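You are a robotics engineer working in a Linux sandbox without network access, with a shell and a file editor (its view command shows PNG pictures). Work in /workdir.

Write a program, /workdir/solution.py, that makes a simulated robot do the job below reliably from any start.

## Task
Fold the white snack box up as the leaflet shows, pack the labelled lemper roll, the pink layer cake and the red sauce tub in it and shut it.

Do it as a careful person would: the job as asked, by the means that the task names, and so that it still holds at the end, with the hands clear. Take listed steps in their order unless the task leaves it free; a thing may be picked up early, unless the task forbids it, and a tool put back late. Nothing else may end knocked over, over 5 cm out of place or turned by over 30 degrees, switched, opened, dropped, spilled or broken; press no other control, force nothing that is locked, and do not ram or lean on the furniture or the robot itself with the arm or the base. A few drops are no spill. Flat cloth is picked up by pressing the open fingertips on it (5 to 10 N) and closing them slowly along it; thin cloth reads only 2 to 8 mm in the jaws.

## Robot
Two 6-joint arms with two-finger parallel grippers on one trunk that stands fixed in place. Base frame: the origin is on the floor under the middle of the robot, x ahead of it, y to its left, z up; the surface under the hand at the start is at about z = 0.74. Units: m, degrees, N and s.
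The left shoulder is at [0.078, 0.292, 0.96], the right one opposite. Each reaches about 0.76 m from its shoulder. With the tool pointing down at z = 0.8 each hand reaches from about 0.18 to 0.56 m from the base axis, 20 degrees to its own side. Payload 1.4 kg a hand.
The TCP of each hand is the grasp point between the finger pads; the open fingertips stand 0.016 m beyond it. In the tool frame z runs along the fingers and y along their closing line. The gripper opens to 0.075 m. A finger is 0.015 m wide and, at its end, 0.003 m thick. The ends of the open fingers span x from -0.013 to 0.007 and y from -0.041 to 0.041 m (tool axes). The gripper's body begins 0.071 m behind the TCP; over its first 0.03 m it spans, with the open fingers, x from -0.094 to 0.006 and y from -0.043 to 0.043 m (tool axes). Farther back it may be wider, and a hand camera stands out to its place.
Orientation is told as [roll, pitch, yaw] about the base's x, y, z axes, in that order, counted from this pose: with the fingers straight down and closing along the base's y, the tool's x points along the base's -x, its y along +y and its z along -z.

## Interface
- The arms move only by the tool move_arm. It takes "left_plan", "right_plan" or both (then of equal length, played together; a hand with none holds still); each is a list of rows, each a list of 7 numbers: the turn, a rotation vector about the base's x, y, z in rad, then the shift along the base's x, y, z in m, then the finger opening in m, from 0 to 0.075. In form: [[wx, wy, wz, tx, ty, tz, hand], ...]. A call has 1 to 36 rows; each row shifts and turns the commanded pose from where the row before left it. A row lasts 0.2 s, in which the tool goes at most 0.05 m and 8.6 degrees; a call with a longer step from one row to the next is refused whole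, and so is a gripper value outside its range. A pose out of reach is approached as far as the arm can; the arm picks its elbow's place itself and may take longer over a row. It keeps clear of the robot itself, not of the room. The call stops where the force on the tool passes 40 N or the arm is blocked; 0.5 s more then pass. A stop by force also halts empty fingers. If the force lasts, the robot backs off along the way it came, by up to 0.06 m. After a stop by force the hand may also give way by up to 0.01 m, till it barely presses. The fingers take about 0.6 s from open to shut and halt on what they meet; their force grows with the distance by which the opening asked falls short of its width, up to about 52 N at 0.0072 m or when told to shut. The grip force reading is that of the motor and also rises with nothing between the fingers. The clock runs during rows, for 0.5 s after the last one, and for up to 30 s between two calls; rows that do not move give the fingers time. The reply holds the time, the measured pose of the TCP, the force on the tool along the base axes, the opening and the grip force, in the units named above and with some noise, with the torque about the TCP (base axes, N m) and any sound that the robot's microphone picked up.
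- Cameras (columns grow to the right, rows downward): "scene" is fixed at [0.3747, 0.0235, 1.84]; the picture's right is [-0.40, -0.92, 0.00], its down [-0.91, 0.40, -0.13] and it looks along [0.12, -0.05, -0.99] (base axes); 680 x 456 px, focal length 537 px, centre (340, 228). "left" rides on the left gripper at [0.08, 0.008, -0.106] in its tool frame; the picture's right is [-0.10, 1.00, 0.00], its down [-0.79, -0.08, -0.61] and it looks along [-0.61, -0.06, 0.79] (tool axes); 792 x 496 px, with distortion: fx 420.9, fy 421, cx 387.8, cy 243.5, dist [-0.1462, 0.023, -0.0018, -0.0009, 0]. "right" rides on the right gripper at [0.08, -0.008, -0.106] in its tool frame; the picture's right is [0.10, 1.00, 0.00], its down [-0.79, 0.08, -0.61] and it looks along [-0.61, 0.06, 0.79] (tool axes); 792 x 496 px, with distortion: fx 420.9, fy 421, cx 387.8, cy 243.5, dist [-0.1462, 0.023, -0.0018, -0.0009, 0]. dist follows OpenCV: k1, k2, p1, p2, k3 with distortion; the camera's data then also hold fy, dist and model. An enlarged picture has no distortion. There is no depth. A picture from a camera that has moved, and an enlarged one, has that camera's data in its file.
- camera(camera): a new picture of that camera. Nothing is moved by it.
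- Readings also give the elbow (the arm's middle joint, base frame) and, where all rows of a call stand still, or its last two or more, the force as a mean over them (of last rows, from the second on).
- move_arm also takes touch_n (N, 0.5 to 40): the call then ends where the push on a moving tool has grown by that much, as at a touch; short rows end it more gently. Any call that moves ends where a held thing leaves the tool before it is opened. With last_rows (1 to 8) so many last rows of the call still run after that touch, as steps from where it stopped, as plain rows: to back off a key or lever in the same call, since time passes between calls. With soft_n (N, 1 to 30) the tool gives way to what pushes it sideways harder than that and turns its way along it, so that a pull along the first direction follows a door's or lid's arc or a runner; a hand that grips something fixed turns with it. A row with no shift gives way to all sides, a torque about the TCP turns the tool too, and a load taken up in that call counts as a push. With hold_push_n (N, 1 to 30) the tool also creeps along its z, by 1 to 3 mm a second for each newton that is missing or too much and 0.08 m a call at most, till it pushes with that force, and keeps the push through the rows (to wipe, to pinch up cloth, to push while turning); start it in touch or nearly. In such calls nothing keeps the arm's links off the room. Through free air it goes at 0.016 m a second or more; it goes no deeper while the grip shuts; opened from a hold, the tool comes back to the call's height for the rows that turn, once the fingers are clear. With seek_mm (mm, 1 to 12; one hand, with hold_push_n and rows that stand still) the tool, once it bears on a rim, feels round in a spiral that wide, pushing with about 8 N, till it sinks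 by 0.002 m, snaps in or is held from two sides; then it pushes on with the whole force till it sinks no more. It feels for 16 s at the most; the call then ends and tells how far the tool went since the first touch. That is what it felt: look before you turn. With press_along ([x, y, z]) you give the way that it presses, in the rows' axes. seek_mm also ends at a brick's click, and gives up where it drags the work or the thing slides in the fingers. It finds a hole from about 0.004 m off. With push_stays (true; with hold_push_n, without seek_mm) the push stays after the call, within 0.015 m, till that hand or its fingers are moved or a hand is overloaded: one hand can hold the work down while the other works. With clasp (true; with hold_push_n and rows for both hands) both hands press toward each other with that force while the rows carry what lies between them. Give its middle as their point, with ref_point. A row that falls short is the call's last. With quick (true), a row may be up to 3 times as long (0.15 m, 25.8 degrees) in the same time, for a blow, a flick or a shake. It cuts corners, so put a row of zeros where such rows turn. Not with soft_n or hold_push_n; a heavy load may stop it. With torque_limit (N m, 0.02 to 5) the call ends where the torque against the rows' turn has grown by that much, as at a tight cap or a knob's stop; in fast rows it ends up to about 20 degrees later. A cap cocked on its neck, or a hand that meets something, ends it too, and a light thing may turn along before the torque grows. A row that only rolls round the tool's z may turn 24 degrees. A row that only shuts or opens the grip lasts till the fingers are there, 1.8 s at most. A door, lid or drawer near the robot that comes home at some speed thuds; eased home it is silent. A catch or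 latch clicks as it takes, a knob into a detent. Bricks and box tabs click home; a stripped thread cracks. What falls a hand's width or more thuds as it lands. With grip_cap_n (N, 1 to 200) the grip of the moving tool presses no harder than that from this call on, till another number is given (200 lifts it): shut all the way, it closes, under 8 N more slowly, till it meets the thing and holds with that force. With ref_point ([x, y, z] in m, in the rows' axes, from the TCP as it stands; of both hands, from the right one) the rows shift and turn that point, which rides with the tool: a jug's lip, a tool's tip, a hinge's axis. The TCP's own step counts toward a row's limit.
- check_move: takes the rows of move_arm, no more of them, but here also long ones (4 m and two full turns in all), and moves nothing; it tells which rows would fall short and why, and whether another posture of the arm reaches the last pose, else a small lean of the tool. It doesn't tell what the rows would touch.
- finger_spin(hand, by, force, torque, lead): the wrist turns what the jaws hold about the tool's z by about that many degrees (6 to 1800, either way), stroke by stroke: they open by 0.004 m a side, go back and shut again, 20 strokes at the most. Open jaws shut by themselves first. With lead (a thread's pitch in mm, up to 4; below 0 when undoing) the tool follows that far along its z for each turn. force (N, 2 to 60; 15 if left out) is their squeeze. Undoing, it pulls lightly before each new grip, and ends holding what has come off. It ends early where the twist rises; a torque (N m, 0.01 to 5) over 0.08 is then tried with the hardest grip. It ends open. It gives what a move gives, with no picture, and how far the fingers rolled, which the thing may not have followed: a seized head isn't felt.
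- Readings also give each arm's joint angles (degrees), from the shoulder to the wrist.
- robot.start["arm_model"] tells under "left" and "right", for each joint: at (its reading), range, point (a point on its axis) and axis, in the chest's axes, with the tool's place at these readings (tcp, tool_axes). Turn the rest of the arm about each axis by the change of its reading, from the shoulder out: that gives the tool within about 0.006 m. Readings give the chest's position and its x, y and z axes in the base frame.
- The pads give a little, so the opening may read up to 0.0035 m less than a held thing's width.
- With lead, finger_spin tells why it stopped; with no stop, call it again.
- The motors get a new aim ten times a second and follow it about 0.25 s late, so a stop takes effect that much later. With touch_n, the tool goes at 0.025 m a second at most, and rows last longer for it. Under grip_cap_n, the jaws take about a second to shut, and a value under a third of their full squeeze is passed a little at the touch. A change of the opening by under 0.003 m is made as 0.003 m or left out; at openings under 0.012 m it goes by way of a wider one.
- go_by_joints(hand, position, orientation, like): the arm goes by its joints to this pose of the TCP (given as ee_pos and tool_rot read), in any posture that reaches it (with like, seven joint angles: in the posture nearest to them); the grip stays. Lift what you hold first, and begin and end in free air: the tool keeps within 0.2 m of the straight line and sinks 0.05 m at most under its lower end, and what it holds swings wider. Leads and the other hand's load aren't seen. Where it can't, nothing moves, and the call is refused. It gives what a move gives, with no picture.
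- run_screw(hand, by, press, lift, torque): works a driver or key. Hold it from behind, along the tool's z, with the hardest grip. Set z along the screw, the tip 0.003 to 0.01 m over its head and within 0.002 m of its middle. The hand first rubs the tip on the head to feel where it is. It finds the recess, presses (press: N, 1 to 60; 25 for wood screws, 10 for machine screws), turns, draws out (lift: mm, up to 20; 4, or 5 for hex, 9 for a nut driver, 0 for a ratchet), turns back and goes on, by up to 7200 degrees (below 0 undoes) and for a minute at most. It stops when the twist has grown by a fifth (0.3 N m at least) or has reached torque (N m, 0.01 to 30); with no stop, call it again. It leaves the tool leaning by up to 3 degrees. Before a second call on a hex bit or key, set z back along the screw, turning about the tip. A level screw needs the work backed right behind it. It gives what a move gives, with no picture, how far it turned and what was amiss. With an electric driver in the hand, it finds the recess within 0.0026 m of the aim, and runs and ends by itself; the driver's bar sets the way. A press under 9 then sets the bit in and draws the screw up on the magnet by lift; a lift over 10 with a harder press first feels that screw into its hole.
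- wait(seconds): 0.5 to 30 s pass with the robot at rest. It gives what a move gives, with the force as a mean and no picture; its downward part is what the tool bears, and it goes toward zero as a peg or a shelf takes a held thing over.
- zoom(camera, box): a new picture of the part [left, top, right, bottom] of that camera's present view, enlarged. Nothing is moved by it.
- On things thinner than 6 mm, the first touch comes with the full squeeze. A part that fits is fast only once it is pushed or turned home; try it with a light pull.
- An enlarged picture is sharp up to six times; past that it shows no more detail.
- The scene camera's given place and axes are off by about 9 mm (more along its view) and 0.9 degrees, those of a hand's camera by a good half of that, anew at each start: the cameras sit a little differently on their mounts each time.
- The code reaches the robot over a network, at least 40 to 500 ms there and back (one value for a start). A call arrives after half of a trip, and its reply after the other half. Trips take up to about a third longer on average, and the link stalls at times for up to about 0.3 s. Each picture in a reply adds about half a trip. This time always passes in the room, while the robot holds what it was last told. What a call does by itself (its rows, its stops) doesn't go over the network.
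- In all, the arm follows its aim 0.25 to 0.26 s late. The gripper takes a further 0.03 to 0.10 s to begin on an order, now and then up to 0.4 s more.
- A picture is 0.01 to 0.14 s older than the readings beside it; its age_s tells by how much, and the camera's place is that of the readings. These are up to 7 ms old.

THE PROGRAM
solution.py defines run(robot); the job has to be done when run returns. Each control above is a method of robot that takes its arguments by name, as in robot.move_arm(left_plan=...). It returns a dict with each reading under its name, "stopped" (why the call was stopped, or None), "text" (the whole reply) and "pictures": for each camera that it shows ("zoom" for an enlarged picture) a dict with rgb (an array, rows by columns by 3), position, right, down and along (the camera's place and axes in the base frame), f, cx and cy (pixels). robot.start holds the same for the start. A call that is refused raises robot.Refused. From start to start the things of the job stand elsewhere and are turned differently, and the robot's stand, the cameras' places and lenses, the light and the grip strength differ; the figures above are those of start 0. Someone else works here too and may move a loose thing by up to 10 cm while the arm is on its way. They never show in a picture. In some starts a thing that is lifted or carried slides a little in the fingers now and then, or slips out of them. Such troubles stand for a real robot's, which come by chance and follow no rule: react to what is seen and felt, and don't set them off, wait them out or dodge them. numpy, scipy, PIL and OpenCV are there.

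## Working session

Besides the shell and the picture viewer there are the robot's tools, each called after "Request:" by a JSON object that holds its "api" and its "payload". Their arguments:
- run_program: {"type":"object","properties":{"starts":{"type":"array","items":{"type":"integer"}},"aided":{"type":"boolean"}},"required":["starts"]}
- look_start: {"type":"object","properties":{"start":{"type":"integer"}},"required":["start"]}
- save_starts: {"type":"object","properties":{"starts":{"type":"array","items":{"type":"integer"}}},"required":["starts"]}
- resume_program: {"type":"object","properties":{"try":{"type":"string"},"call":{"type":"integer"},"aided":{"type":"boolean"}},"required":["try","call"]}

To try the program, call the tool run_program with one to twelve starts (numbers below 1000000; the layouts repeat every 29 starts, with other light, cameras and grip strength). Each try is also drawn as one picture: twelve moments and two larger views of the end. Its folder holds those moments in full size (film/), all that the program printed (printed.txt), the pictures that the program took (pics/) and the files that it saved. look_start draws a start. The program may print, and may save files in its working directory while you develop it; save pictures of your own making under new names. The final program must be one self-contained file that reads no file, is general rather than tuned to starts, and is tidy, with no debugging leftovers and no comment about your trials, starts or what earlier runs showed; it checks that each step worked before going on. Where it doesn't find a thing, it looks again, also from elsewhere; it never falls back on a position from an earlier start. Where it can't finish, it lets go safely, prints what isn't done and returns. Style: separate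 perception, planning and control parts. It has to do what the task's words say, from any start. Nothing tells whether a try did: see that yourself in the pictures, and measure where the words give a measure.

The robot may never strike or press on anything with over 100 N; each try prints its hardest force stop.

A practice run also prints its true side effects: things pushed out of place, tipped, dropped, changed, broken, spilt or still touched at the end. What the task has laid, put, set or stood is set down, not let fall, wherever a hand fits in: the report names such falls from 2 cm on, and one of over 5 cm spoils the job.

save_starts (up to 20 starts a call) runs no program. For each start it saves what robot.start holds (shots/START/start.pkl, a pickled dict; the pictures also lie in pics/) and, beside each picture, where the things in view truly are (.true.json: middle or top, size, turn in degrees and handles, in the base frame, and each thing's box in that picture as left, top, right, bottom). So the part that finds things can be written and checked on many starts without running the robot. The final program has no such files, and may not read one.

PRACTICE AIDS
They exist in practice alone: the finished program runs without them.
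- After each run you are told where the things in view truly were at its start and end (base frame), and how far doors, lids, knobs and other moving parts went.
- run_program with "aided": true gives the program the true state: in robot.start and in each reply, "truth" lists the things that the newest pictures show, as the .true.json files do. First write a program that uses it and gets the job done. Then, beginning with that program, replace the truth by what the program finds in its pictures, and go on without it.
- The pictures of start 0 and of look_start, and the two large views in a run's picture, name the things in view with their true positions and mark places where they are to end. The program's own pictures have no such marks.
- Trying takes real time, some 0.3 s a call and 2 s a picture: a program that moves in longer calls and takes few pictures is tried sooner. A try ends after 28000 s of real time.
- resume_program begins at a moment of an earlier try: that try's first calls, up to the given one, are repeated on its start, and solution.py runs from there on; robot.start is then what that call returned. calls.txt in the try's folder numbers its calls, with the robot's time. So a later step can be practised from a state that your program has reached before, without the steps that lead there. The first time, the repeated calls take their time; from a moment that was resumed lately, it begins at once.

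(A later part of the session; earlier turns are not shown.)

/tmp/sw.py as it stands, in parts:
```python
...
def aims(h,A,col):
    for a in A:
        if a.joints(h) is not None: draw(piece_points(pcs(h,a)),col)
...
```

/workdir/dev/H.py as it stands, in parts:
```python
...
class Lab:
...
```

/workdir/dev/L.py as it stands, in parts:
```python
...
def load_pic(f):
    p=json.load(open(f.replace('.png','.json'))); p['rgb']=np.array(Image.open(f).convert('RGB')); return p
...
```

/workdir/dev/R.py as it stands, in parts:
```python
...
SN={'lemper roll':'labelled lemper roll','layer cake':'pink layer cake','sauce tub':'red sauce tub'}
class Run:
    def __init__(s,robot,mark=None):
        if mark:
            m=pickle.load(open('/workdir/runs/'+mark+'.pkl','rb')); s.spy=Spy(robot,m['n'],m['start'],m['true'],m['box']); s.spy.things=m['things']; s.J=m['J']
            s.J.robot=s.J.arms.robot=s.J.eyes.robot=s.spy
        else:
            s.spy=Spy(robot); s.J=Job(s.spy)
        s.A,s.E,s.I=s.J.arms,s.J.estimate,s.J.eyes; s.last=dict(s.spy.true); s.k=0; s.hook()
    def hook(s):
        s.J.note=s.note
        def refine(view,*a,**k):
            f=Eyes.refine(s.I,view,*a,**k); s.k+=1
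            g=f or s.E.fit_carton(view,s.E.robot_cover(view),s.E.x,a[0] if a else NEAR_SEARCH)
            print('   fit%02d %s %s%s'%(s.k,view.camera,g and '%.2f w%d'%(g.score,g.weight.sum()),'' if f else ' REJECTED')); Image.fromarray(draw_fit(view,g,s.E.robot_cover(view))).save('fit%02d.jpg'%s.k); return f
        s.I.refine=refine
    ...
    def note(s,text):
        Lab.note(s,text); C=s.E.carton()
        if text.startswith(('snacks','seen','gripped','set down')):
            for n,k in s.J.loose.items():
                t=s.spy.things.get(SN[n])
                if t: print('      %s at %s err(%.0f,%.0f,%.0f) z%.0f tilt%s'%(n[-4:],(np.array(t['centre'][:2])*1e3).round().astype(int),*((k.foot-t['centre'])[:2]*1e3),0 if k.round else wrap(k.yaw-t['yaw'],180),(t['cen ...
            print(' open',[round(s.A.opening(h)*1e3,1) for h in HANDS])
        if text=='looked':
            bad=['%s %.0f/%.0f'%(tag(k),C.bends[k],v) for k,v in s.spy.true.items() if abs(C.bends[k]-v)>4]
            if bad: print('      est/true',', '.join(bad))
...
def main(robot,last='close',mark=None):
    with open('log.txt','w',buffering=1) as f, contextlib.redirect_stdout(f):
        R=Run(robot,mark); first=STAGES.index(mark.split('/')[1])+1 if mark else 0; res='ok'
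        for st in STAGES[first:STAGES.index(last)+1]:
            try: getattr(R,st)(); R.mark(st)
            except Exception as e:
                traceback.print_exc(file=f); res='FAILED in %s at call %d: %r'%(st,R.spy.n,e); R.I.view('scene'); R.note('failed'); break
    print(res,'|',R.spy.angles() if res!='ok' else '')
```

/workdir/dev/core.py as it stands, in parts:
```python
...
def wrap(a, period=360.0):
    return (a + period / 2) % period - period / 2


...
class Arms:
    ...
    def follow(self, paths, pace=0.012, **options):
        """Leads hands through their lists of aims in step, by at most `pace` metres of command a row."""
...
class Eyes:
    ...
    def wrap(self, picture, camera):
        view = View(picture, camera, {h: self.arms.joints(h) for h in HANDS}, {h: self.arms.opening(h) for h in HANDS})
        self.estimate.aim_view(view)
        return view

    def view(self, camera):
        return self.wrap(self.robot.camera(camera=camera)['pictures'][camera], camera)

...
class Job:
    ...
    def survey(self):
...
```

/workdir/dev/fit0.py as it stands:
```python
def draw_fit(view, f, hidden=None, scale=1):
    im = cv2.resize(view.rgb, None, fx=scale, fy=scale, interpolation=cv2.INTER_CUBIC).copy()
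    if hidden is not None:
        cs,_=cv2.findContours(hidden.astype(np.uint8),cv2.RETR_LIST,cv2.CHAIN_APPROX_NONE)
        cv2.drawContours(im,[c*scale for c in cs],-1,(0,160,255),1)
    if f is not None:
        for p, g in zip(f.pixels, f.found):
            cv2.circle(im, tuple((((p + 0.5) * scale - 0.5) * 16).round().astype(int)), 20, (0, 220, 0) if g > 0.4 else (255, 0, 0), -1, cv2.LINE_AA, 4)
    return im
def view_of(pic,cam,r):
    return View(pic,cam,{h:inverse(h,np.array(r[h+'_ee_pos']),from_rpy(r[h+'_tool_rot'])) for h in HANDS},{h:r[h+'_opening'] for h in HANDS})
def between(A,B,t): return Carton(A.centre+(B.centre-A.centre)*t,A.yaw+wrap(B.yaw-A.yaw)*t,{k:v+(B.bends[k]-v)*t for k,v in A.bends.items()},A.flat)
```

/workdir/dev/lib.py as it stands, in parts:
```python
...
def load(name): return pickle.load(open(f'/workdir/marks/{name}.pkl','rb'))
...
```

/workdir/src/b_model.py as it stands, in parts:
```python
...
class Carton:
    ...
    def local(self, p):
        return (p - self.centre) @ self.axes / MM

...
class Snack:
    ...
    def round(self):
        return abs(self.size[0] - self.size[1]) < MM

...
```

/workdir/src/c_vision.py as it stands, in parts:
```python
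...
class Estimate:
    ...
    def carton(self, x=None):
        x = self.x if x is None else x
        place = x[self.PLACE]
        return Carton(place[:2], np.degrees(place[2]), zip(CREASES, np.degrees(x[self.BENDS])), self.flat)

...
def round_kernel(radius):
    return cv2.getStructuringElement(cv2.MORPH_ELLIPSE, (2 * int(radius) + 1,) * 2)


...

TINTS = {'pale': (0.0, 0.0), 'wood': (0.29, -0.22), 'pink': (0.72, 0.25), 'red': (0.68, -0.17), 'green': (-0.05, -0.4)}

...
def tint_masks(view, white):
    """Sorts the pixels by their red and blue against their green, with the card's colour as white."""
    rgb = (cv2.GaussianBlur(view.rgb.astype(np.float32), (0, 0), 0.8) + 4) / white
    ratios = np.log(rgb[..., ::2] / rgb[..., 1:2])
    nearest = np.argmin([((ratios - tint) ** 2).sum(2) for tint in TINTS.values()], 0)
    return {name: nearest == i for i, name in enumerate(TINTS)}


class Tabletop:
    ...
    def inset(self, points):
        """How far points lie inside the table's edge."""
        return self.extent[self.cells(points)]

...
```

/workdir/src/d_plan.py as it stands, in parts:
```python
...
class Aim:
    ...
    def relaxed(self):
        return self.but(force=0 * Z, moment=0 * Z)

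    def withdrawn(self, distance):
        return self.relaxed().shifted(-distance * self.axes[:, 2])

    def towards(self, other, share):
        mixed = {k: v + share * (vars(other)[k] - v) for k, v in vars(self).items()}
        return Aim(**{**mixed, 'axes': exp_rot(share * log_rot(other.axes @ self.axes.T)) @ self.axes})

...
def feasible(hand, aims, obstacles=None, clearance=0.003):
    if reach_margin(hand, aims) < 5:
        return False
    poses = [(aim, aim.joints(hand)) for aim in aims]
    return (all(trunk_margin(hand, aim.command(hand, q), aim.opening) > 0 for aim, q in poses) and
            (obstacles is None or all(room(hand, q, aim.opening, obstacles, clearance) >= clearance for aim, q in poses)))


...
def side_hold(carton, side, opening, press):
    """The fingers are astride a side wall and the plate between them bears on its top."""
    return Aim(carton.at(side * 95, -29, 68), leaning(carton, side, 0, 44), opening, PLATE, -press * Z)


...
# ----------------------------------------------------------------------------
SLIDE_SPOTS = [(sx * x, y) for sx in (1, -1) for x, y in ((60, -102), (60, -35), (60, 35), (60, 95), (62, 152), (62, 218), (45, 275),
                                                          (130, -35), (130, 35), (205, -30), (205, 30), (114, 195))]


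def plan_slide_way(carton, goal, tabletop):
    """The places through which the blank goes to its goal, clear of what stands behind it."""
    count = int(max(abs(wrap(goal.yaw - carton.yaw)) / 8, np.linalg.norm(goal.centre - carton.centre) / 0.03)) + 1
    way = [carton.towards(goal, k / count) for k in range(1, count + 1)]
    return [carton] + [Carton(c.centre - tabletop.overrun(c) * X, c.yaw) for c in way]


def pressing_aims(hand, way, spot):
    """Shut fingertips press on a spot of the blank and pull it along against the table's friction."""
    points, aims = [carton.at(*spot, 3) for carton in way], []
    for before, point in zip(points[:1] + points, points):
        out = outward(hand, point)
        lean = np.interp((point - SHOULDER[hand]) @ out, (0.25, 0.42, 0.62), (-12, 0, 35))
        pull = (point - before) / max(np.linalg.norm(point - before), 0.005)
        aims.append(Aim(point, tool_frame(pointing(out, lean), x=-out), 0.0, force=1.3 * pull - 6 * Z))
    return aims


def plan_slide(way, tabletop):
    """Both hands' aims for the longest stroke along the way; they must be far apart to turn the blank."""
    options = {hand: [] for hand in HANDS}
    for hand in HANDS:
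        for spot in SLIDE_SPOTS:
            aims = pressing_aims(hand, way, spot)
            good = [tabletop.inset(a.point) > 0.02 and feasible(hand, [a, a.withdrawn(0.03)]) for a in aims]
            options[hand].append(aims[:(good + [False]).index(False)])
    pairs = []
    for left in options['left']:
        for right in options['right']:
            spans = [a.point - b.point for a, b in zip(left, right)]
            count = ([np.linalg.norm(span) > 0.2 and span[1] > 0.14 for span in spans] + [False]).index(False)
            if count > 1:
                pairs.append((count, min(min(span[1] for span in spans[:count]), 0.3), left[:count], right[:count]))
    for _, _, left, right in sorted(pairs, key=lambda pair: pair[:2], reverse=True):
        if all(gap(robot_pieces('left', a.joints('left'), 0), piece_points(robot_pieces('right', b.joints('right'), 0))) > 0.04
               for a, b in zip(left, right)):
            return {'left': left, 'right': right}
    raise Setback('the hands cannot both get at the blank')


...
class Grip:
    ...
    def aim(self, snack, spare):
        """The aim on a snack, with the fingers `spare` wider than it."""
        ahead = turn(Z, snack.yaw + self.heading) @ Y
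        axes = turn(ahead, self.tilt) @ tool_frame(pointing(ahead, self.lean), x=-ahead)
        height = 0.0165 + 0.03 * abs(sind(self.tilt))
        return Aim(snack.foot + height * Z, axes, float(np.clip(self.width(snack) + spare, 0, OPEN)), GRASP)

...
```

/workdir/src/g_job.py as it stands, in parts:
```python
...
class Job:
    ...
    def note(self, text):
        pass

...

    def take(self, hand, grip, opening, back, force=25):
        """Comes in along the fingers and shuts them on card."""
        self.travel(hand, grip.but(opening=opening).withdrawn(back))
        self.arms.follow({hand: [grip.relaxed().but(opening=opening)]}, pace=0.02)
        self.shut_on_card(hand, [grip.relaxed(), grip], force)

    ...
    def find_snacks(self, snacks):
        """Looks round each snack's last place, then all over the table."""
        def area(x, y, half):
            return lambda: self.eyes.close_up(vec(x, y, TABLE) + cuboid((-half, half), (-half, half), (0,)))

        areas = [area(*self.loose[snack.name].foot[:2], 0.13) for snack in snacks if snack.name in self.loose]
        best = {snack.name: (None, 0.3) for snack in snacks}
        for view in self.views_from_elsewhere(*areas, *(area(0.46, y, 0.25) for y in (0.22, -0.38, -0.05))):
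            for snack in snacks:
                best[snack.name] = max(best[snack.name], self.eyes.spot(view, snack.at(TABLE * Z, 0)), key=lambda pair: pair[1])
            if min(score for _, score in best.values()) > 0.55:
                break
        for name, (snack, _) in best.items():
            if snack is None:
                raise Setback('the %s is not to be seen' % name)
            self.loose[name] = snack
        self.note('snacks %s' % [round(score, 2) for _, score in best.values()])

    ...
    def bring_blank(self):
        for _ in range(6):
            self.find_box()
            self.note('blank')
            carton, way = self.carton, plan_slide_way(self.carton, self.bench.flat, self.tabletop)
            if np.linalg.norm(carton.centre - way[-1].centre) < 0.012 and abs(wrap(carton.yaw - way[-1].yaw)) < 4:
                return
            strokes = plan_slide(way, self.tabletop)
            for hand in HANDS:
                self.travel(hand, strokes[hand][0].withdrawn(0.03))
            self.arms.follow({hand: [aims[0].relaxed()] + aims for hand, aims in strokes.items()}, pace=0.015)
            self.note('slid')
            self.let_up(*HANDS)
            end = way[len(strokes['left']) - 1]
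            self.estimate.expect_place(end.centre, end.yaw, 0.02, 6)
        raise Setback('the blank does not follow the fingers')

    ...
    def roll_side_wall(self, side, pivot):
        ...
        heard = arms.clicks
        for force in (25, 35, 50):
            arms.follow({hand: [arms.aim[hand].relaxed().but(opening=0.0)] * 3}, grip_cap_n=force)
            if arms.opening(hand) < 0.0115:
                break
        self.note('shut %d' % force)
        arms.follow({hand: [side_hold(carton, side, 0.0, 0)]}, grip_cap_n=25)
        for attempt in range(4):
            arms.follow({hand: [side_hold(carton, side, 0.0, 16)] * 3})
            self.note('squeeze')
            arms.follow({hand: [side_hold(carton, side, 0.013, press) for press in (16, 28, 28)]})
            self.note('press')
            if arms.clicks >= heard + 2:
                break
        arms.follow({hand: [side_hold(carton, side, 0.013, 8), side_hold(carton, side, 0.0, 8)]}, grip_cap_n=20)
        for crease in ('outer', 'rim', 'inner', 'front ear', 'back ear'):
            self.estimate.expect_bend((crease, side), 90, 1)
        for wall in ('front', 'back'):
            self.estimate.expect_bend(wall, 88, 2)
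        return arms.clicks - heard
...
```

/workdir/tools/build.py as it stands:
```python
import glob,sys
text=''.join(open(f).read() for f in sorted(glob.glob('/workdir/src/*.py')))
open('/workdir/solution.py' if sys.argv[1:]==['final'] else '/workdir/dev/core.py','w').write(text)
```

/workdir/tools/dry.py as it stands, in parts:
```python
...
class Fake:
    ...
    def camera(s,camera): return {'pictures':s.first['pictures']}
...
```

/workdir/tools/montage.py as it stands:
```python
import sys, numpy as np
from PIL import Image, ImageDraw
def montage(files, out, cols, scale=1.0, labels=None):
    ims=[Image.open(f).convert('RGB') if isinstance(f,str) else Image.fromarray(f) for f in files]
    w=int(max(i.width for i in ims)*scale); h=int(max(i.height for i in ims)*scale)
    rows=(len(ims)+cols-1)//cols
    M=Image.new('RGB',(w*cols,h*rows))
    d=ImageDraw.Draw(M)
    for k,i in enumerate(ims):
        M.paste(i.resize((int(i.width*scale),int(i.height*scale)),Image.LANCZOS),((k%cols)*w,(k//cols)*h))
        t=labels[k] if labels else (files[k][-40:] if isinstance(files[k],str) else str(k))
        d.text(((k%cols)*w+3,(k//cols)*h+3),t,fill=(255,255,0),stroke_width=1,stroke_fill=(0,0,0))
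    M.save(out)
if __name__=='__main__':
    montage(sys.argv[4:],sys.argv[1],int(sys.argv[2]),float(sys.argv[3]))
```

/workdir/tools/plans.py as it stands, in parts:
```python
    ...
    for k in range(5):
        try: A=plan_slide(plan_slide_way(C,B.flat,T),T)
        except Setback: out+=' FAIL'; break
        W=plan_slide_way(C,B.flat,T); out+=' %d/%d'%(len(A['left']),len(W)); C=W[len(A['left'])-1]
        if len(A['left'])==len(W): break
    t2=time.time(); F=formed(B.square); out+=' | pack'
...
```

```bash
cd /workdir && cut -c1-210 runs/065_start3/log.txt | grep -v '^  File\|^    [a-z]' | head -70; ls runs/065_start3/pics | grep png | tr '\n' ' '
```

```text
   fit01 scene 0.79 w181
   fit02 scene 0.82 w400
   fit03 left 0.86 w307
   fit04 left 0.81 w250
   fit05 left 0.85 w206
   fit06 right 0.85 w291
   fit07 right 0.85 w193
   fit08 right 0.85 w215
#20 snacks [np.float64(0.84), np.float64(0.84), np.float64(0.84)] box d(-9,12,1) | 
      roll at [460 319] err(-8,-8,-0) z0 tilt0      cake at [229 192] err(-8,-3,2) z0 tilt0       tub at [ 331 -390] err(-19,-4,0) z0 tilt0 open [75.1, 75.1]
side 1 flat x 0.413
MARK survey 20 t=36
#21 snacks [np.float64(0.86)] box d(-9,12,1) | 
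      roll at [460 319] err(-8,-7,1) z0 tilt0      cake at [229 192] err(-8,-3,2) z0 tilt0       tub at [ 331 -390] err(-19,-4,0) z0 tilt0 open [75.1, 75.1]
#23 seen 0.85 box d(-9,12,1) | 
      roll at [460 319] err(-8,-7,1) z0 tilt0      cake at [229 192] err(-8,-3,2) z0 tilt0       tub at [ 331 -390] err(-19,-4,0) z0 tilt0 open [75.1, 75.1]
#25 seen 0.84 box d(-9,12,1) | 
      roll at [460 319] err(-8,-6,-0) z0 tilt0      cake at [229 192] err(-8,-3,2) z0 tilt0       tub at [ 331 -390] err(-19,-4,0) z0 tilt0 open [75.1, 75.1]
#28 gripped box d(-9,12,1) | 
      roll at [461 320] err(-8,-7,-1) z0 tilt0      cake at [229 192] err(-8,-3,2) z0 tilt0       tub at [ 331 -390] err(-19,-4,0) z0 tilt0 open [30.7, 75.1]
#30 set down box d(-9,12,1) | 
      roll at [371 319] err(82,-6,-62) z0 tilt1      cake at [229 192] err(-8,-3,2) z0 tilt0       tub at [ 331 -390] err(-19,-4,0) z0 tilt0 open [30.7, 75.1]
#33 snacks [np.float64(0.84)] box d(-9,12,1) | 
      roll at [371 319] err(-7,-3,0) z0 tilt0      cake at [229 192] err(-9,-3,0) z0 tilt0       tub at [ 331 -390] err(-19,-4,0) z0 tilt0 open [74.7, 75.1]
#35 seen 0.00 l(-253,-161,77)F(0,-1,-1)o68 box d(-9,12,1) | 
      roll at [371 319] err(-7,-3,0) z0 tilt0      cake at [229 192] err(-9,-3,0) z0 tilt0       tub at [ 331 -390] err(-19,-4,0) z0 tilt0 open [67.7, 75.1]
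Trying again: the layer cake is not where it was
#38 snacks [np.float64(0.83)] box d(-9,12,1) | 
      roll at [371 319] err(-7,-3,0) z0 tilt0      cake at [229 192] err(-8,-4,-1) z0 tilt0       tub at [ 331 -390] err(-19,-4,0) z0 tilt0 open [74.7, 75.1]
#40 seen 0.00 l(-249,-163,76)F(-0,-0,0)o68 box d(-9,12,1) | 
      roll at [371 319] err(-7,-3,0) z0 tilt0      cake at [229 192] err(-8,-4,-1) z0 tilt0       tub at [ 331 -390] err(-19,-4,0) z0 tilt0 open [67.7, 75.1]
Trying again: the layer cake is not where it was
#43 snacks [np.float64(0.83)] box d(-9,12,1) | 
      roll at [371 319] err(-7,-3,0) z0 tilt0      cake at [229 192] err(-8,-3,2) z0 tilt0       tub at [ 331 -390] err(-19,-4,0) z0 tilt0 open [74.7, 75.1]
#45 seen 0.00 l(-254,-164,75)F(0,0,1)o68 box d(-9,12,1) | 
      roll at [371 319] err(-7,-3,0) z0 tilt0      cake at [229 192] err(-8,-3,2) z0 tilt0       tub at [ 331 -390] err(-19,-4,0) z0 tilt0 open [67.7, 75.1]
Traceback (most recent call last):
core.Setback: the layer cake is not where it was
#46 failed l(-254,-164,75)F(0,0,1)o68 box d(-9,12,1) | 
000_left.png 000_right.png 000_scene.png 002_scene.png 003_zoom.png 006_left.png 008_left.png 011_left.png 015_right.png 018_right.png 020_right.png 023_left.png 024_right.png 025_zoom.png 026_zoom.png 029_left.png 031_left.png 042_zoom.png 044_left.png 048_zoom.png 051_left.png 055_zoom.png 057_left.png 058_scene.png 
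```

```bash
cd /workdir && rm -f view/a.png && python3 tools/montage.py view/a.png 3 0.55 runs/065_start3/pics/044_left.png runs/065_start3/pics/029_left.png runs/065_start3/map.png runs/065_start1/map.png runs/065_start3/pics/002_scene.png runs/065_start1/pics/002_scene.png
```

```text
(no output)
```

View /workdir/view/a.png

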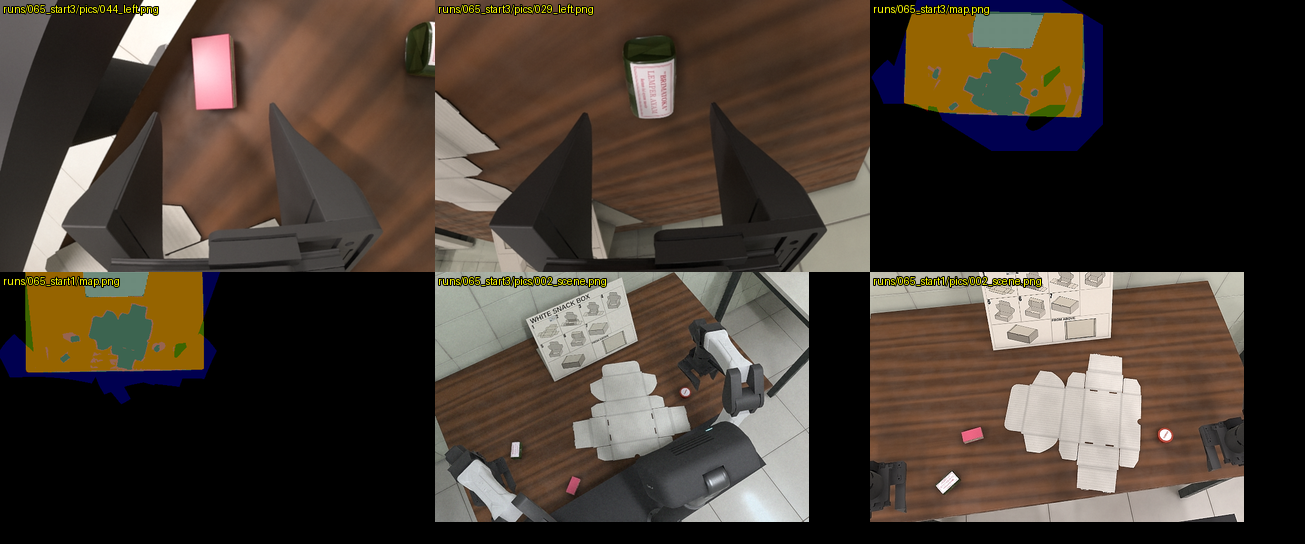

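```bash
cd /workdir && cat > /tmp/a.py <<'EOF'
import sys; sys.path.insert(0,'/workdir/dev')
from L import *
m=pickle.load(open('runs/065_start3/survey.pkl','rb')); J=m['J']; print(J.eyes.white)
im=cv2.GaussianBlur(load_pic('runs/065_start3/pics/044_left.png')['rgb'].astype(np.float32),(0,0),0.8); w=J.eyes.white['left']
for x,y in ((365,80),(385,100),(370,150),(400,180),(365,190),(425,140),(480,140),(520,60),(330,280)):
    r=(im[y,x]+4)/w; print((x,y),im[y,x],np.log(r[::2]/r[1]).round(2))
im=cv2.GaussianBlur(load_pic('runs/065_start3/pics/029_left.png')['rgb'].astype(np.float32),(0,0),0.8)
r=(im[120:200,365:430].reshape(-1,3)+4)/w; q=np.log(r[:,::2]/r[:,1:2]); print(np.percentile(q,[10,50,75,90],axis=0))
EOF
python3 /tmp/a.py
```

```text
{'scene': array([169., 170., 165.]), 'left': array([165.5, 156. , 147. ]), 'right': array([159., 149., 139.])}
(365, 80) [244.097 168.334 178.376] [0.31 0.12]
(385, 100) [254.999 195.517 207.157] [0.2  0.12]
(370, 150) [254.632 201.005 212.627] [0.17 0.11]
(400, 180) [254.665 160.96  179.313] [0.39 0.16]
(365, 190) [251.802 155.945 174.141] [0.41 0.17]
(425, 140) [102.024  87.428  64.951] [ 0.09 -0.22]
(480, 140) [147.313 106.994  86.228] [ 0.25 -0.15]
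(520, 60) [120.598  89.404  73.134] [ 0.23 -0.13]
(330, 280) [100.586  77.066  65.95 ] [ 0.2  -0.09]
[[-0.012  0.061]
 [ 0.037  0.072]
 [ 0.096  0.084]
 [ 0.14   0.092]]
```

```bash
cd /workdir && python3 - <<'EOF'
p='src/c_vision.py'; s=open(p).read()
s=s.replace("""TINTS = {'pale': (0.0, 0.0), 'wood': (0.29, -0.22), 'pink': (0.72, 0.25), 'red': (0.68, -0.17), 'green': (-0.05, -0.4)}""",
"""TINTS = {'pale': [(0.0, 0.0)], 'wood': [(0.29, -0.22)], 'pink': [(0.72, 0.25), (0.32, 0.15)], 'red': [(0.68, -0.17)],
         'green': [(-0.05, -0.4)]}""")
s=s.replace("""np.argmin([((ratios - tint) ** 2).sum(2) for tint in TINTS.values()], 0)""","""np.argmin([np.min([((ratios - tint) ** 2).sum(2) for tint in shades], 0) for shades in TINTS.values()], 0)""")
open(p,'w').write(s)
p='src/d_plan.py'; s=open(p).read()
s=s.replace("force=1.3 * pull - 6 * Z","force=2.3 * pull - 6 * Z")
open(p,'w').write(s)
p='src/g_job.py'; s=open(p).read()
s=s.replace("""            carton, way = self.carton, plan_slide_way(self.carton, self.bench.flat, self.tabletop)
            if np.linalg.norm(carton.centre - way[-1].centre) < 0.012 and abs(wrap(carton.yaw - way[-1].yaw)) < 4:
                return
            strokes = plan_slide(way, self.tabletop)
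""","""            carton, goal = self.carton, self.bench.flat
            if np.linalg.norm(carton.centre - goal.centre) < 0.014 and abs(wrap(carton.yaw - goal.yaw)) < 4:
                return
            way = plan_slide_way(carton, carton.towards(goal, 1 / FOLLOWS), self.tabletop)
            strokes = plan_slide(way, self.tabletop)
""")
s=s.replace("""            end = way[len(strokes['left']) - 1]
""","""            end = carton.towards(way[len(strokes['left']) - 1], FOLLOWS)
""")
s=s.replace("[round(score, 2) for","[float(round(score, 2)) for")
open(p,'w').write(s)
p='src/d_plan.py'; s=open(p).read()
s=s.replace("""SLIDE_SPOTS = [""","""FOLLOWS = 0.75  # the share of the fingertips' way that the blank goes along with
SLIDE_SPOTS = [""")
open(p,'w').write(s)
p='dev/R.py'; s=open(p).read()
s=s.replace("""            for n,k in s.J.loose.items():
                t=s.spy.things.get(SN[n])
                if t: print(""","""            for n,k in s.J.loose.items():
                t=s.spy.things.get(SN[n]); key=(tuple(k.foot),t and tuple(t['centre'])); same=s.said.get(n)==key; s.said[n]=key
                if t and not same: print(""")
s=s.replace("s.k=0; s.hook()","s.k=0; s.said={}; s.hook()")
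s=s.replace("""        Lab.note(s,text); C=s.E.carton()
        if text.startswith(('snacks','seen','gripped','set down')):
""","""        C=s.E.carton()
        if not text.startswith(('snacks','seen','gripped','set down')): Lab.note(s,text)
        else:
            print('#%d %s'%(s.spy.n,text),end='')
""").replace("'      %s at %s err","' %s at %s err")
s=s.replace("print('   fit%02d %s %s%s'%(s.k,view.camera,g and '%.2f w%d'%(g.score,g.weight.sum()),'' if f else ' REJECTED'))","print('[%d%s %s%s]'%(s.k,view.camera[0],g and '%.2f w%d'%(g.score,g.weight.sum()),'' if f else ' REJECTED'),end='')")
s=s.replace("traceback.print_exc(file=f);","print(' < '.join('%s:%d'%(x.name,x.lineno) for x in traceback.extract_tb(e.__traceback__)[:1:-1]),repr(e));")
open(p,'w').write(s)
EOF
python3 tools/build.py; cat > solution.py <<'EOF'
import sys; sys.path.insert(0,'/workdir/dev')
from R import main
def run(robot): main(robot,'close')
EOF
```

```text
(no output)
```

Request:
{"api": "run_program", "payload": {"starts": [1,3], "aided": true}}

```text
start 1: the program ran to its end; ended at 422 s after 176 calls; force stops 1, the hardest at 40 N; side effects: sb box right inner is still touched; sb box left side is still touched; sb box left inner is still touched; sb box left roll is still touched; picture: runs/066_start1/film.png
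truly, at the start (base frame, m): white snack box middle [0.511, -0.169, 0.741], turned -15.0 degrees; labelled lemper roll middle [0.362, 0.315, 0.757], turned 37.0 degrees; white snack box inside top [0.512, -0.165, 0.743], turned -15.0 degrees; pink layer cake middle [0.5, 0.241, 0.751], turned 10.0 degrees; red sauce tub middle [0.418, -0.35, 0.753], turned 137.0 degrees; white snack box left front ear middle [0.369, -0.227, 0.741], turned to -0.0 degrees (shut 90.0, open 0.0); white snack box left wall top middle [0.35, -0.126, 0.741], turned to 0.0 degrees (shut 90.0, open 0.0); white snack box left inner wall middle [0.316, -0.117, 0.741], turned to 0.0 degrees (shut 90.0, open 0.0); white snack box left outer wall middle [0.384, -0.135, 0.741], turned to 0.0 degrees (shut 90.0, open 0.0); white snack box front wall middle [0.487, -0.26, 0.741], turned to 0.0 degrees (shut 90.0, open 0.0); white snack box left back ear middle [0.417, -0.048, 0.741], turned to 0.0 degrees (shut 90.0, open 0.0); white snack box left lid wing middle [0.452, 0.04, 0.741], turned to 0.0 degrees (shut 90.0, open 0.0); white snack box back wall middle [0.535, -0.078, 0.741], turned to -0.0 degrees (shut 90.0, open 0.0); white snack box right front ear middle [0.605, -0.29, 0.741], turned to -0.0 degrees (shut 90.0, open 0.0); white snack box right outer wall middle [0.637, -0.203, 0.741], turned to 0.0 degrees (shut 90.0, open 0.0); white snack box lid middle [0.559, 0.011, 0.741], turned to -0.0 degrees (shut 90.0, open 0.0)
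truly, at the end (base frame, m): white snack box middle [0.434, -0.005, 0.742], turned -92.0 degrees; labelled lemper roll middle [0.357, 0.352, 0.757], turned 130.0 degrees; white snack box inside top [0.438, -0.005, 0.744], turned -92.0 degrees; pink layer cake middle [0.569, 0.321, 0.751], turned 92.0 degrees; red sauce tub middle [0.391, -0.407, 0.753], turned 31.0 degrees; white snack box right outer wall middle [0.431, -0.104, 0.775], turned to 89.6 degrees (shut 90.0, open 0.0); white snack box right inner wall middle [0.431, -0.097, 0.775], turned to 91.4 degrees (shut 90.0, open 0.0); white snack box left outer wall middle [0.437, 0.093, 0.775], turned to 89.8 degrees (shut 90.0, open 0.0); white snack box left inner wall middle [0.437, 0.087, 0.775], turned to 89.9 degrees (shut 90.0, open 0.0); white snack box left back ear middle [0.472, 0.089, 0.774], turned to 89.6 degrees (shut 90.0, open 0.0); white snack box right back ear middle [0.466, -0.101, 0.774], turned to 89.5 degrees (shut 90.0, open 0.0); white snack box right wall top middle [0.431, -0.1, 0.807], turned to 88.0 degrees (shut 90.0, open 0.0); white snack box right front ear middle [0.397, -0.099, 0.773], turned to 89.5 degrees (shut 90.0, open 0.0); white snack box left wall top middle [0.437, 0.09, 0.807], turned to 90.6 degrees (shut 90.0, open 0.0); white snack box left front ear middle [0.403, 0.091, 0.774], turned to 89.6 degrees (shut 90.0, open 0.0); white snack box back wall middle [0.496, -0.007, 0.775], turned to 88.6 degrees (shut 90.0, open 0.0)
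truly, parts that move: white snack box left front ear turns from 90 (shut) to 0 (open) degrees: -0 at the start, -0 to 91.2 on the way, 89.6 at the end; white snack box left wall top turns from 90 (shut) to 0 (open) degrees: 0 at the start, 0 to 90.6 on the way, 90.6 at the end; white snack box left inner wall turns from 90 (shut) to 0 (open) degrees: 0 at the start, 0 to 120.1 on the way, 89.9 at the end; white snack box left outer wall turns from 90 (shut) to 0 (open) degrees: 0 at the start, 0 to 90.4 on the way, 89.8 at the end; white snack box front wall turns from 90 (shut) to 0 (open) degrees: 0 at the start, -4.4 to 117 on the way, 89.2 at the end; white snack box left back ear turns from 90 (shut) to 0 (open) degrees: 0 at the start, -1 to 116.2 on the way, 89.6 at the end; white snack box left lid wing turns from 90 (shut) to 0 (open) degrees: 0 at the start, 0 to 1.5 on the way, 1.4 at the end; white snack box back wall turns from 90 (shut) to 0 (open) degrees: -0 at the start, -0 to 138.8 on the way, 88.6 at the end
FAILED in sides at call 175: Stopped('stopped in row 1 (right hand): the force on the tool passed its limit at 40 N (the readings are from after the stop); the commanded pose is now the measured one') | front=89.2? back=88.5 fe+=89.5 be+=89.5 o+=89.6 r+=88.0 i+=91.4 w+=1.3? fe-=89.6 be-=89.6 o-=89.8 r-=90.6 i-=89.9 w-=1.4?

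start 3: the program ran to its end; ended at 107 s after 51 calls; force stops 0; side effects: none; picture: runs/066_start3/film.png
truly, at the start (base frame, m): white snack box middle [0.321, -0.121, 0.741], turned -111.0 degrees; labelled lemper roll middle [0.46, 0.319, 0.757], turned -119.0 degrees; white snack box inside top [0.325, -0.122, 0.743], turned -111.0 degrees; pink layer cake middle [0.229, 0.192, 0.751], turned -141.0 degrees; red sauce tub middle [0.331, -0.39, 0.753], turned 122.0 degrees; white snack box left inner wall middle [0.395, 0.067, 0.741], turned to 0.0 degrees (shut 90.0, open 0.0); white snack box left front ear middle [0.28, 0.027, 0.741], turned to -0.0 degrees (shut 90.0, open 0.0); white snack box left wall top middle [0.382, 0.034, 0.741], turned to 0.0 degrees (shut 90.0, open 0.0); white snack box left outer wall middle [0.369, 0.001, 0.741], turned to 0.0 degrees (shut 90.0, open 0.0); white snack box right back ear middle [0.363, -0.269, 0.741], turned to 0.0 degrees (shut 90.0, open 0.0); white snack box right outer wall middle [0.273, -0.243, 0.741], turned to 0.0 degrees (shut 90.0, open 0.0); white snack box right wall top middle [0.26, -0.276, 0.741], turned to 0.0 degrees (shut 90.0, open 0.0); white snack box back wall middle [0.409, -0.155, 0.741], turned to -0.0 degrees (shut 90.0, open 0.0); white snack box right inner wall middle [0.247, -0.309, 0.741], turned to 0.0 degrees (shut 90.0, open 0.0); white snack box right lid wing middle [0.455, -0.293, 0.741], turned to 0.0 degrees (shut 90.0, open 0.0); white snack box right front ear middle [0.19, -0.201, 0.741], turned to -0.0 degrees (shut 90.0, open 0.0)
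truly, at the end (base frame, m): white snack box middle [0.278, -0.092, 0.742], turned -134.0 degrees; labelled lemper roll middle [0.375, 0.321, 0.757], turned -62.0 degrees; white snack box inside top [0.28, -0.095, 0.743], turned -134.0 degrees; pink layer cake middle [0.356, 0.416, 0.751], turned -39.0 degrees; red sauce tub middle [0.331, -0.39, 0.753], turned 122.0 degrees; white snack box tuck flap middle [0.476, -0.283, 0.742], turned to 0.0 degrees (shut 90.0, open 0.0); white snack box lid middle [0.412, -0.221, 0.741], turned to 0.0 degrees (shut 90.0, open 0.0); white snack box left inner wall middle [0.418, 0.053, 0.742], turned to 0.0 degrees (shut 90.0, open 0.0); white snack box left wall top middle [0.393, 0.028, 0.742], turned to -0.0 degrees (shut 90.0, open 0.0); white snack box right lid wing middle [0.335, -0.302, 0.742], turned to 0.0 degrees (shut 90.0, open 0.0); white snack box left lid wing middle [0.49, -0.142, 0.742], turned to 0.0 degrees (shut 90.0, open 0.0); white snack box left outer wall middle [0.368, 0.002, 0.742], turned to 0.0 degrees (shut 90.0, open 0.0); white snack box back wall middle [0.345, -0.157, 0.742], turned to -0.0 degrees (shut 90.0, open 0.0); white snack box left back ear middle [0.429, -0.068, 0.742], turned to 0.0 degrees (shut 90.0, open 0.0); white snack box left front ear middle [0.296, 0.06, 0.742], turned to 0.0 degrees (shut 90.0, open 0.0); white snack box right back ear middle [0.259, -0.245, 0.742], turned to 0.0 degrees (shut 90.0, open 0.0)
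truly, parts that move: white snack box left inner wall turns from 90 (shut) to 0 (open) degrees: 0 at the start, 0 to 0 on the way, 0 at the end; white snack box left front ear turns from 90 (shut) to 0 (open) degrees: -0 at the start, -0 to -0 on the way, 0 at the end; white snack box left wall top turns from 90 (shut) to 0 (open) degrees: 0 at the start, 0 to 0 on the way, -0 at the end; white snack box left outer wall turns from 90 (shut) to 0 (open) degrees: 0 at the start, 0 to 0 on the way, 0 at the end; white snack box right back ear turns from 90 (shut) to 0 (open) degrees: 0 at the start, 0 to 0 on the way, 0 at the end; white snack box right outer wall turns from 90 (shut) to 0 (open) degrees: 0 at the start, 0 to 0 on the way, 0 at the end; white snack box right wall top turns from 90 (shut) to 0 (open) degrees: 0 at the start, 0 to 0 on the way, 0 at the end; white snack box back wall turns from 90 (shut) to 0 (open) degrees: -0 at the start, -0 to -0 on the way, -0 at the end
FAILED in slide at call 50: Stopped('stopped in row 31 (left hand): the arm was blocked (hand on something outside); the commanded pose is now the measured one') |
```

```bash
cd /workdir && sed -n '/MARK park/,$p' runs/066_start1/log.txt | cut -c1-200; echo; sed -n '/MARK park/,$p' runs/066_start3/log.txt | cut -c1-200
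```

```text
MARK park 56 t=97
[9s 0.86 w229][10s 0.87 w377]#59 blank box d(-10,-10,-1) | 
#62 slid r(-54,103,7)F(-1,3,-8)o0 box d(-100,129,16) | 
[11s 0.82 w243][12s 0.82 w377]#67 blank box d(-10,-5,-1) | 
#70 slid l(56,226,4)F(-2,1,-6)o0 r(43,-98,9)F(-3,1,-7)o0 box d(-20,-1,-2) | 
[13s 0.83 w236][14s 0.82 w367]#75 blank box d(-10,-5,-1) | 
[15l 0.86 w273][16l 0.76 w297][17l 0.86 w169][18l 0.86 w147][19l 0.84 w311][20r 0.86 w280][21r 0.76 w347][22r 0.86 w182][23r 0.86 w244][24r 0.82 w312][25s 0.82 w367]#98 looked box d(-10,-7,-1) | 
MARK slide 98 t=185
[26r 0.85 w176]#103 edge l(-28,87,6)F(0,-1,-21)o75 r(-37,-125,0)F(0,5,-3)o30 box d(-10,-9,-1) | 
#105 raised l(-27,88,6)F(0,-3,-21)o75 r(-36,-25,168)F(0,5,-6)o30 box d(-9,22,-1) tilt59 | front=8.6 back=59.0 o-=2.1
[27r 0.64 w169]#108 tilt 20.802837927026403 l(-29,88,5)F(0,-1,-21)o75 r(16,-116,101)F(0,-0,-0)o50 box d(-10,-5,-1) tilt21 | front=0.9 back=20.7
#112 pinched r(38,-36,93)F(0,0,0)o2 box d(-10,9,-1) tilt42 | front=3.0 back=41.3 o+=0.8 o-=0.7
#114 overfolded r(-46,39,85)F(3,-0,-9)o3 box d(-62,-42,28) tilt150 | front=-4.4 back=138.8 lid=11.2 be+=-3.0 o+=-1.8
#117 front bent r(41,-65,16)F(0,-1,-3)o2 box d(-25,-31,16) tilt1 | front=117.0 back=67.4 lid=0.3 be+=1.4 o+=1.0 be-=-1.0 o-=-0.0
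#118 turned r(-52,-110,17)F(-1,0,-0)o2 box d(-24,-54,-65) tilt1 | front=74.7
[28s 0.83 w346]#121 looked box d(1,-13,-1) | front=68.5
MARK walls 121 t=274
[29s 0.85 w331]#126 looked l(-65,-59,13)F(-0,-0,-7)o2 box d(6,-10,-2) | front=88.4 o+=0.3
#129 back ear l(-66,-59,12)F(-0,-0,-7)o2 r(89,8,80)F(2,-3,3)o0 box d(6,-10,-2) | back=58.8 be+=86.3 w+=1.4
#132 front ear l(-65,-59,12)F(-0,-0,-7)o2 r(102,-46,96)F(1,-0,1)o0 box d(6,-10,-2) | fe+=91.3
[30s 0.85 w273]#133 looked l(-64,-60,12)F(-0,-0,-7)o2 r(103,-45,96)F(1,-0,1)o0 box d(7,-10,-1) | 
[31s 0.84 w145]#138 looked l(-106,-64,79)F(-0,-0,1)o20 r(51,-60,36)F(-0,0,-9)o2 box d(7,-10,-1) | front=89.9 back=59.5
#141 back ear l(-91,5,79)F(-1,-1,2)o0 r(51,-59,35)F(-0,-0,-8)o2 box d(9,-8,-2) | back=58.3? be-=82.8
#144 front ear l(-102,-46,95)F(-1,-1,2)o0 r(51,-59,36)F(-0,-0,-8)o2 box d(8,-8,-1) | back=59.4 fe-=90.9
[32s 0.85 w199]#145 looked l(-102,-48,95)F(-1,-1,2)o0 r(51,-60,36)F(-0,-0,-8)o2 box d(7,-9,-1) | 
      est/true be- 93/83
MARK ears 145 t=348
[33s 0.83 w249][34s 0.84 w250]#149 looked l(-170,127,103)F(-0,-0,0)o0 r(51,-60,36)F(-0,-0,-8)o2 box d(7,-10,-1) | back=80.6 w-=1.5
      est/true be- 93/83
#151 tilted l(-254,9,19)F(-1,-0,1)o0 r(55,-62,42)F(1,-0,2)o2 box d(7,-10,-1) tilt6 | front=88.3 o+=5.1
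#154 laid over l(-37,2,74)F(-1,0,-3)o72 r(51,-60,35)F(-0,-0,-8)o2 box d(8,-10,-1) | front=89.6 back=79.2 o+=0.7 be-=92.5 o-=87.0 r-=73.5 i-=20.3
#155 tucked l(-88,31,18)F(-0,-0,2)o18 r(52,-59,35)F(-0,-0,-8)o3 box d(10,-7,-3) | back=80.8 fe-=89.5 be-=89.6 o-=89.6 r-=58.2 i-=112.2
#156 shut 25 l(-91,31,17)F(-1,0,2)o8 r(52,-59,35)F(-0,-0,-8)o3 box d(10,-7,-3) | back=81.8 o-=90.4 r-=59.5 i-=120.1
#158 squeeze l(-90,-30,71)F(-0,2,-18)o8 r(52,-59,35)F(-0,-0,-8)o3 box d(10,-7,-3) | 
#159 press l(-89,-33,66)F(-1,0,-27)o13 r(52,-58,35)F(-0,-0,-8)o3 box d(10,-7,-3) | back=83.1 r-=69.6 i-=109.2
#160 squeeze l(-90,-31,70)F(-1,2,-17)o9 r(52,-58,35)F(-0,-0,-8)o3 box d(10,-7,-3) | r-=70.3
  NOTE 161 heard: click, click
#161 press l(-90,-32,64)F(-2,-0,-26)o12 r(52,-58,35)F(-0,-0,-8)o2 box d(10,-7,-3) | back=86.1 o-=89.5 r-=85.6 i-=93.8
#162 clicks 2 l(-91,-32,66)F(-1,1,-7)o9 r(52,-58,35)F(-0,-0,-8)o2 box d(10,-7,-3) | back=87.4 r-=90.4 i-=90.0
[35s 0.73 w217]#164 looked l(-93,-38,66)F(-1,1,-7)o9 r(97,-63,95)F(1,-0,2)o20 box d(7,-10,-1) | 
#166 tilted l(-102,-36,66)F(-1,-0,1)o9 r(253,3,21)F(0,-0,0)o0 box d(5,-7,-1) tilt5 | 
#169 laid over l(-97,-36,66)F(0,-0,-7)o9 r(41,1,71)F(1,-0,-2)o72 box d(-0,-4,-0) | be+=88.8 o+=82.5 r+=88.1 i+=11.6 o-=90.3
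#170 tucked l(-98,-36,66)F(0,-0,-7)o9 r(78,33,23)F(1,1,1)o26 box d(-1,-3,1) | fe+=89.5 be+=89.5 o+=89.1 r+=97.9 i+=63.4
#172 shut 35 l(-98,-36,66)F(0,-0,-7)o9 r(86,34,24)F(1,1,-0)o9 box d(-1,-3,1) | o+=90.0 r+=69.6 i+=110.4
#174 squeeze l(-98,-36,66)F(0,-0,-7)o9 r(87,-28,77)F(-0,3,-21)o9 box d(-1,-3,1) | 
  NOTE 175 heard: click, click
  NOTE 175 stops so far: 1, the hardest at 40 N
  NOTE 175 stopped in row 1 (right hand): the force on the tool passed its limit at 40 N (the readings are from after the stop); the commanded pose is now the measured one
play:1605 < follow:1567 < roll_side_wall:2089 < roll_side_walls:2019 Stopped('stopped in row 1 (right hand): the force on the tool passed its limit at 40 N (the readings are from after the stop); the 
#176 failed l(-98,-33,68)F(0,-1,-7)o9 r(89,-34,67)F(0,0,0)o14 box d(-0,-1,1) | back=88.5 r+=88.0 i+=91.4

MARK park 45 t=88
[9s 0.79 w181][10s 0.82 w400]#47 blank box d(-8,12,1) | 
  NOTE 50 stops so far: 1
  NOTE 50 stopped in row 31 (left hand): the arm was blocked (hand on something outside); the commanded pose is now the measured one
play:1605 < follow:1567 < bring_blank:1927 Stopped('stopped in row 31 (left hand): the arm was blocked (hand on something outside); the commanded pose is now the measured one')
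#51 failed l(-253,68,1)F(0,0,0)o0 r(85,177,4)F(0,0,0)o0 box d(-19,-38,-22) | 
```

```bash
cd /workdir && python3 - <<'EOF'
p='src/d_plan.py'; s=open(p).read()
s=s.replace('''def plan_slide_way(carton''','''def blank_insets():
    """How far each point of the flat blank lies inside its outline; the base's middle is at (320, 320)."""
    mask = np.zeros((640, 640), np.uint8)
    for panel in PANELS.values():
        cv2.fillConvexPoly(mask, (panel.hull[:, ::-1] + 320).round().astype(np.int32), 1)
    return cv2.distanceTransform(cv2.morphologyEx(mask, cv2.MORPH_CLOSE, round_kernel(2)), cv2.DIST_L2, 5)


BLANK_INSETS = blank_insets()


def stays_on_blank(point, start, led):
    """Whether a fingertip is still on the blank, which lags behind the place that it is led to."""
    places = [start.towards(led, share).local(point)[:2] for share in (FOLLOWS - 0.15, 1)]
    return all(BLANK_INSETS[tuple(np.clip(place + 320, 0, 639).astype(int))] > 10 for place in places)


def plan_slide_way(carton''')
s=s.replace('''            good = [tabletop.inset(a.point) > 0.02 and feasible(hand, [a, a.withdrawn(0.03)]) for a in aims]
''','''            good = [tabletop.inset(a.point) > 0.02 and stays_on_blank(a.point, way[0], led) and feasible(hand, [a, a.withdrawn(0.03)])
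                    for a, led in zip(aims, way)]
''')
s=s.replace('''SLIDE_SPOTS = [(sx * x, y) for sx in (1, -1) for x, y in ((60, -102), (60, -35), (60, 35), (60, 95), (62, 152), (62, 218), (45, 275),
                                                          (130, -35), (130, 35), (205, -30), (205, 30), (114, 195))]''','''SLIDE_SPOTS = [(sx * x, y) for sx in (1, -1) for x, y in ((20, -95), (60, -102), (60, -35), (60, 35), (60, 95), (62, 152), (62, 218), (10, 230),
                                                          (45, 275), (130, -35), (130, 35), (205, -30), (205, 30), (114, 195))]''')
open(p,'w').write(s)
p='src/g_job.py'; s=open(p).read()
s=s.replace('''            arms.follow({hand: [side_hold(carton, side, 0.0, 16)] * 3})
            self.note('squeeze')
            arms.follow({hand: [side_hold(carton, side, 0.013, press) for press in (16, 28, 28)]})
''','''            self.press(hand, [side_hold(carton, side, 0.0, 16)] * 3)
            self.note('squeeze')
            self.press(hand, [side_hold(carton, side, 0.013, press) for press in (16, 26, 26)])
''')
s=s.replace('''    def take(self, hand, grip''','''    def press(self, hand, aims):
        """Pushes as hard as the aims ask, or as the robot's force limit allows."""
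        try:
            self.arms.follow({hand: aims})
        except Stopped:
            self.arms.aim[hand] = aims[-1].relaxed()

    def take(self, hand, grip''')
open(p,'w').write(s)
p='tools/plans.py'; s=open(p).read()
s=s.replace("""        try: A=plan_slide(plan_slide_way(C,B.flat,T),T)
        except Setback: out+=' FAIL'; break
        W=plan_slide_way(C,B.flat,T); out+=' %d/%d'%(len(A['left']),len(W)); C=W[len(A['left'])-1]
""","""        W=plan_slide_way(C,C.towards(B.flat,1/FOLLOWS),T)
        try: A=plan_slide(W,T)
        except Setback: out+=' FAIL'; break
        out+=' %d/%d'%(len(A['left']),len(W)); C=C.towards(W[len(A['left'])-1],FOLLOWS)
""")
open(p,'w').write(s)
EOF
timeout 550 python3 tools/plans.py 2>&1 | sed 's/.*| slide/slide/' | cut -c1-60 | paste - - - ; cat > solution.py <<'EOF'
import sys; sys.path.insert(0,'/workdir/dev')
from R import main
def run(robot): main(robot,'close','066_start1/ears')
EOF
```

```text
slide 4/4 | pack l27 l30 r31 0/0/0s	slide 7/9 3/3 | pack l27 l30 r31 0/1/0s	slide 14/14 | pack l27 l30 r31 0/1/0s
slide 13/13 | pack l27 l30 r31 0/1/0s	slide 8/8 | pack l27 l30 r31 0/1/0s	slide 10/10 | pack l27 r30D r31 0/1/0s
slide 11/11 | pack l27 l30 r31 0/1/0s	slide 14/14 | pack l27 l30 r31 0/1/0s	slide 10/16 7/7 | pack l27 l30 r31 1/2/0s
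slide 16/16 | pack l27 l30 r31 0/1/0s	slide 11/11 | pack l28 l30 r31 1/1/0s	slide 13/16 4/4 | pack l27 l30 r31 0/1/0s
slide 10/10 | pack l27 l30 r31 0/1/0s	slide 11/11 | pack NONE NONE r7 0/1/2s	slide 8/8 | pack l27 l30 r31 0/1/0s
slide 7/13 7/7 | pack l27 l30 r31 0/2/0s	slide 7/7 | pack l27 l30 r31 0/1/0s	slide 13/13 | pack l27 l30 r31 0/1/0s
slide 7/13 7/7 | pack l27 l30 r31 0/2/0s	slide 8/8 | pack l27 l30 r31 1/1/0s	slide 13/13 | pack l27 l30 r31 0/1/0s
slide 8/14 7/7 | pack l27 l30 r31 1/2/0s	slide 11/11 | pack l27 l30 r31 0/1/0s	slide 8/16 9/9 | pack l27 l30 r31 1/2/0s
slide 8/14 7/7 | pack l27 l30 r31 1/2/0s	slide 4/4 | pack l27 l30 r31 1/0/0s	slide 13/15 3/3 | pack l27 l30 r31 0/2/0s
slide 10/10 | pack l27 l30 r31 0/1/0s	slide 2/2 | pack l27 l30 r31 0/0/0s	
```

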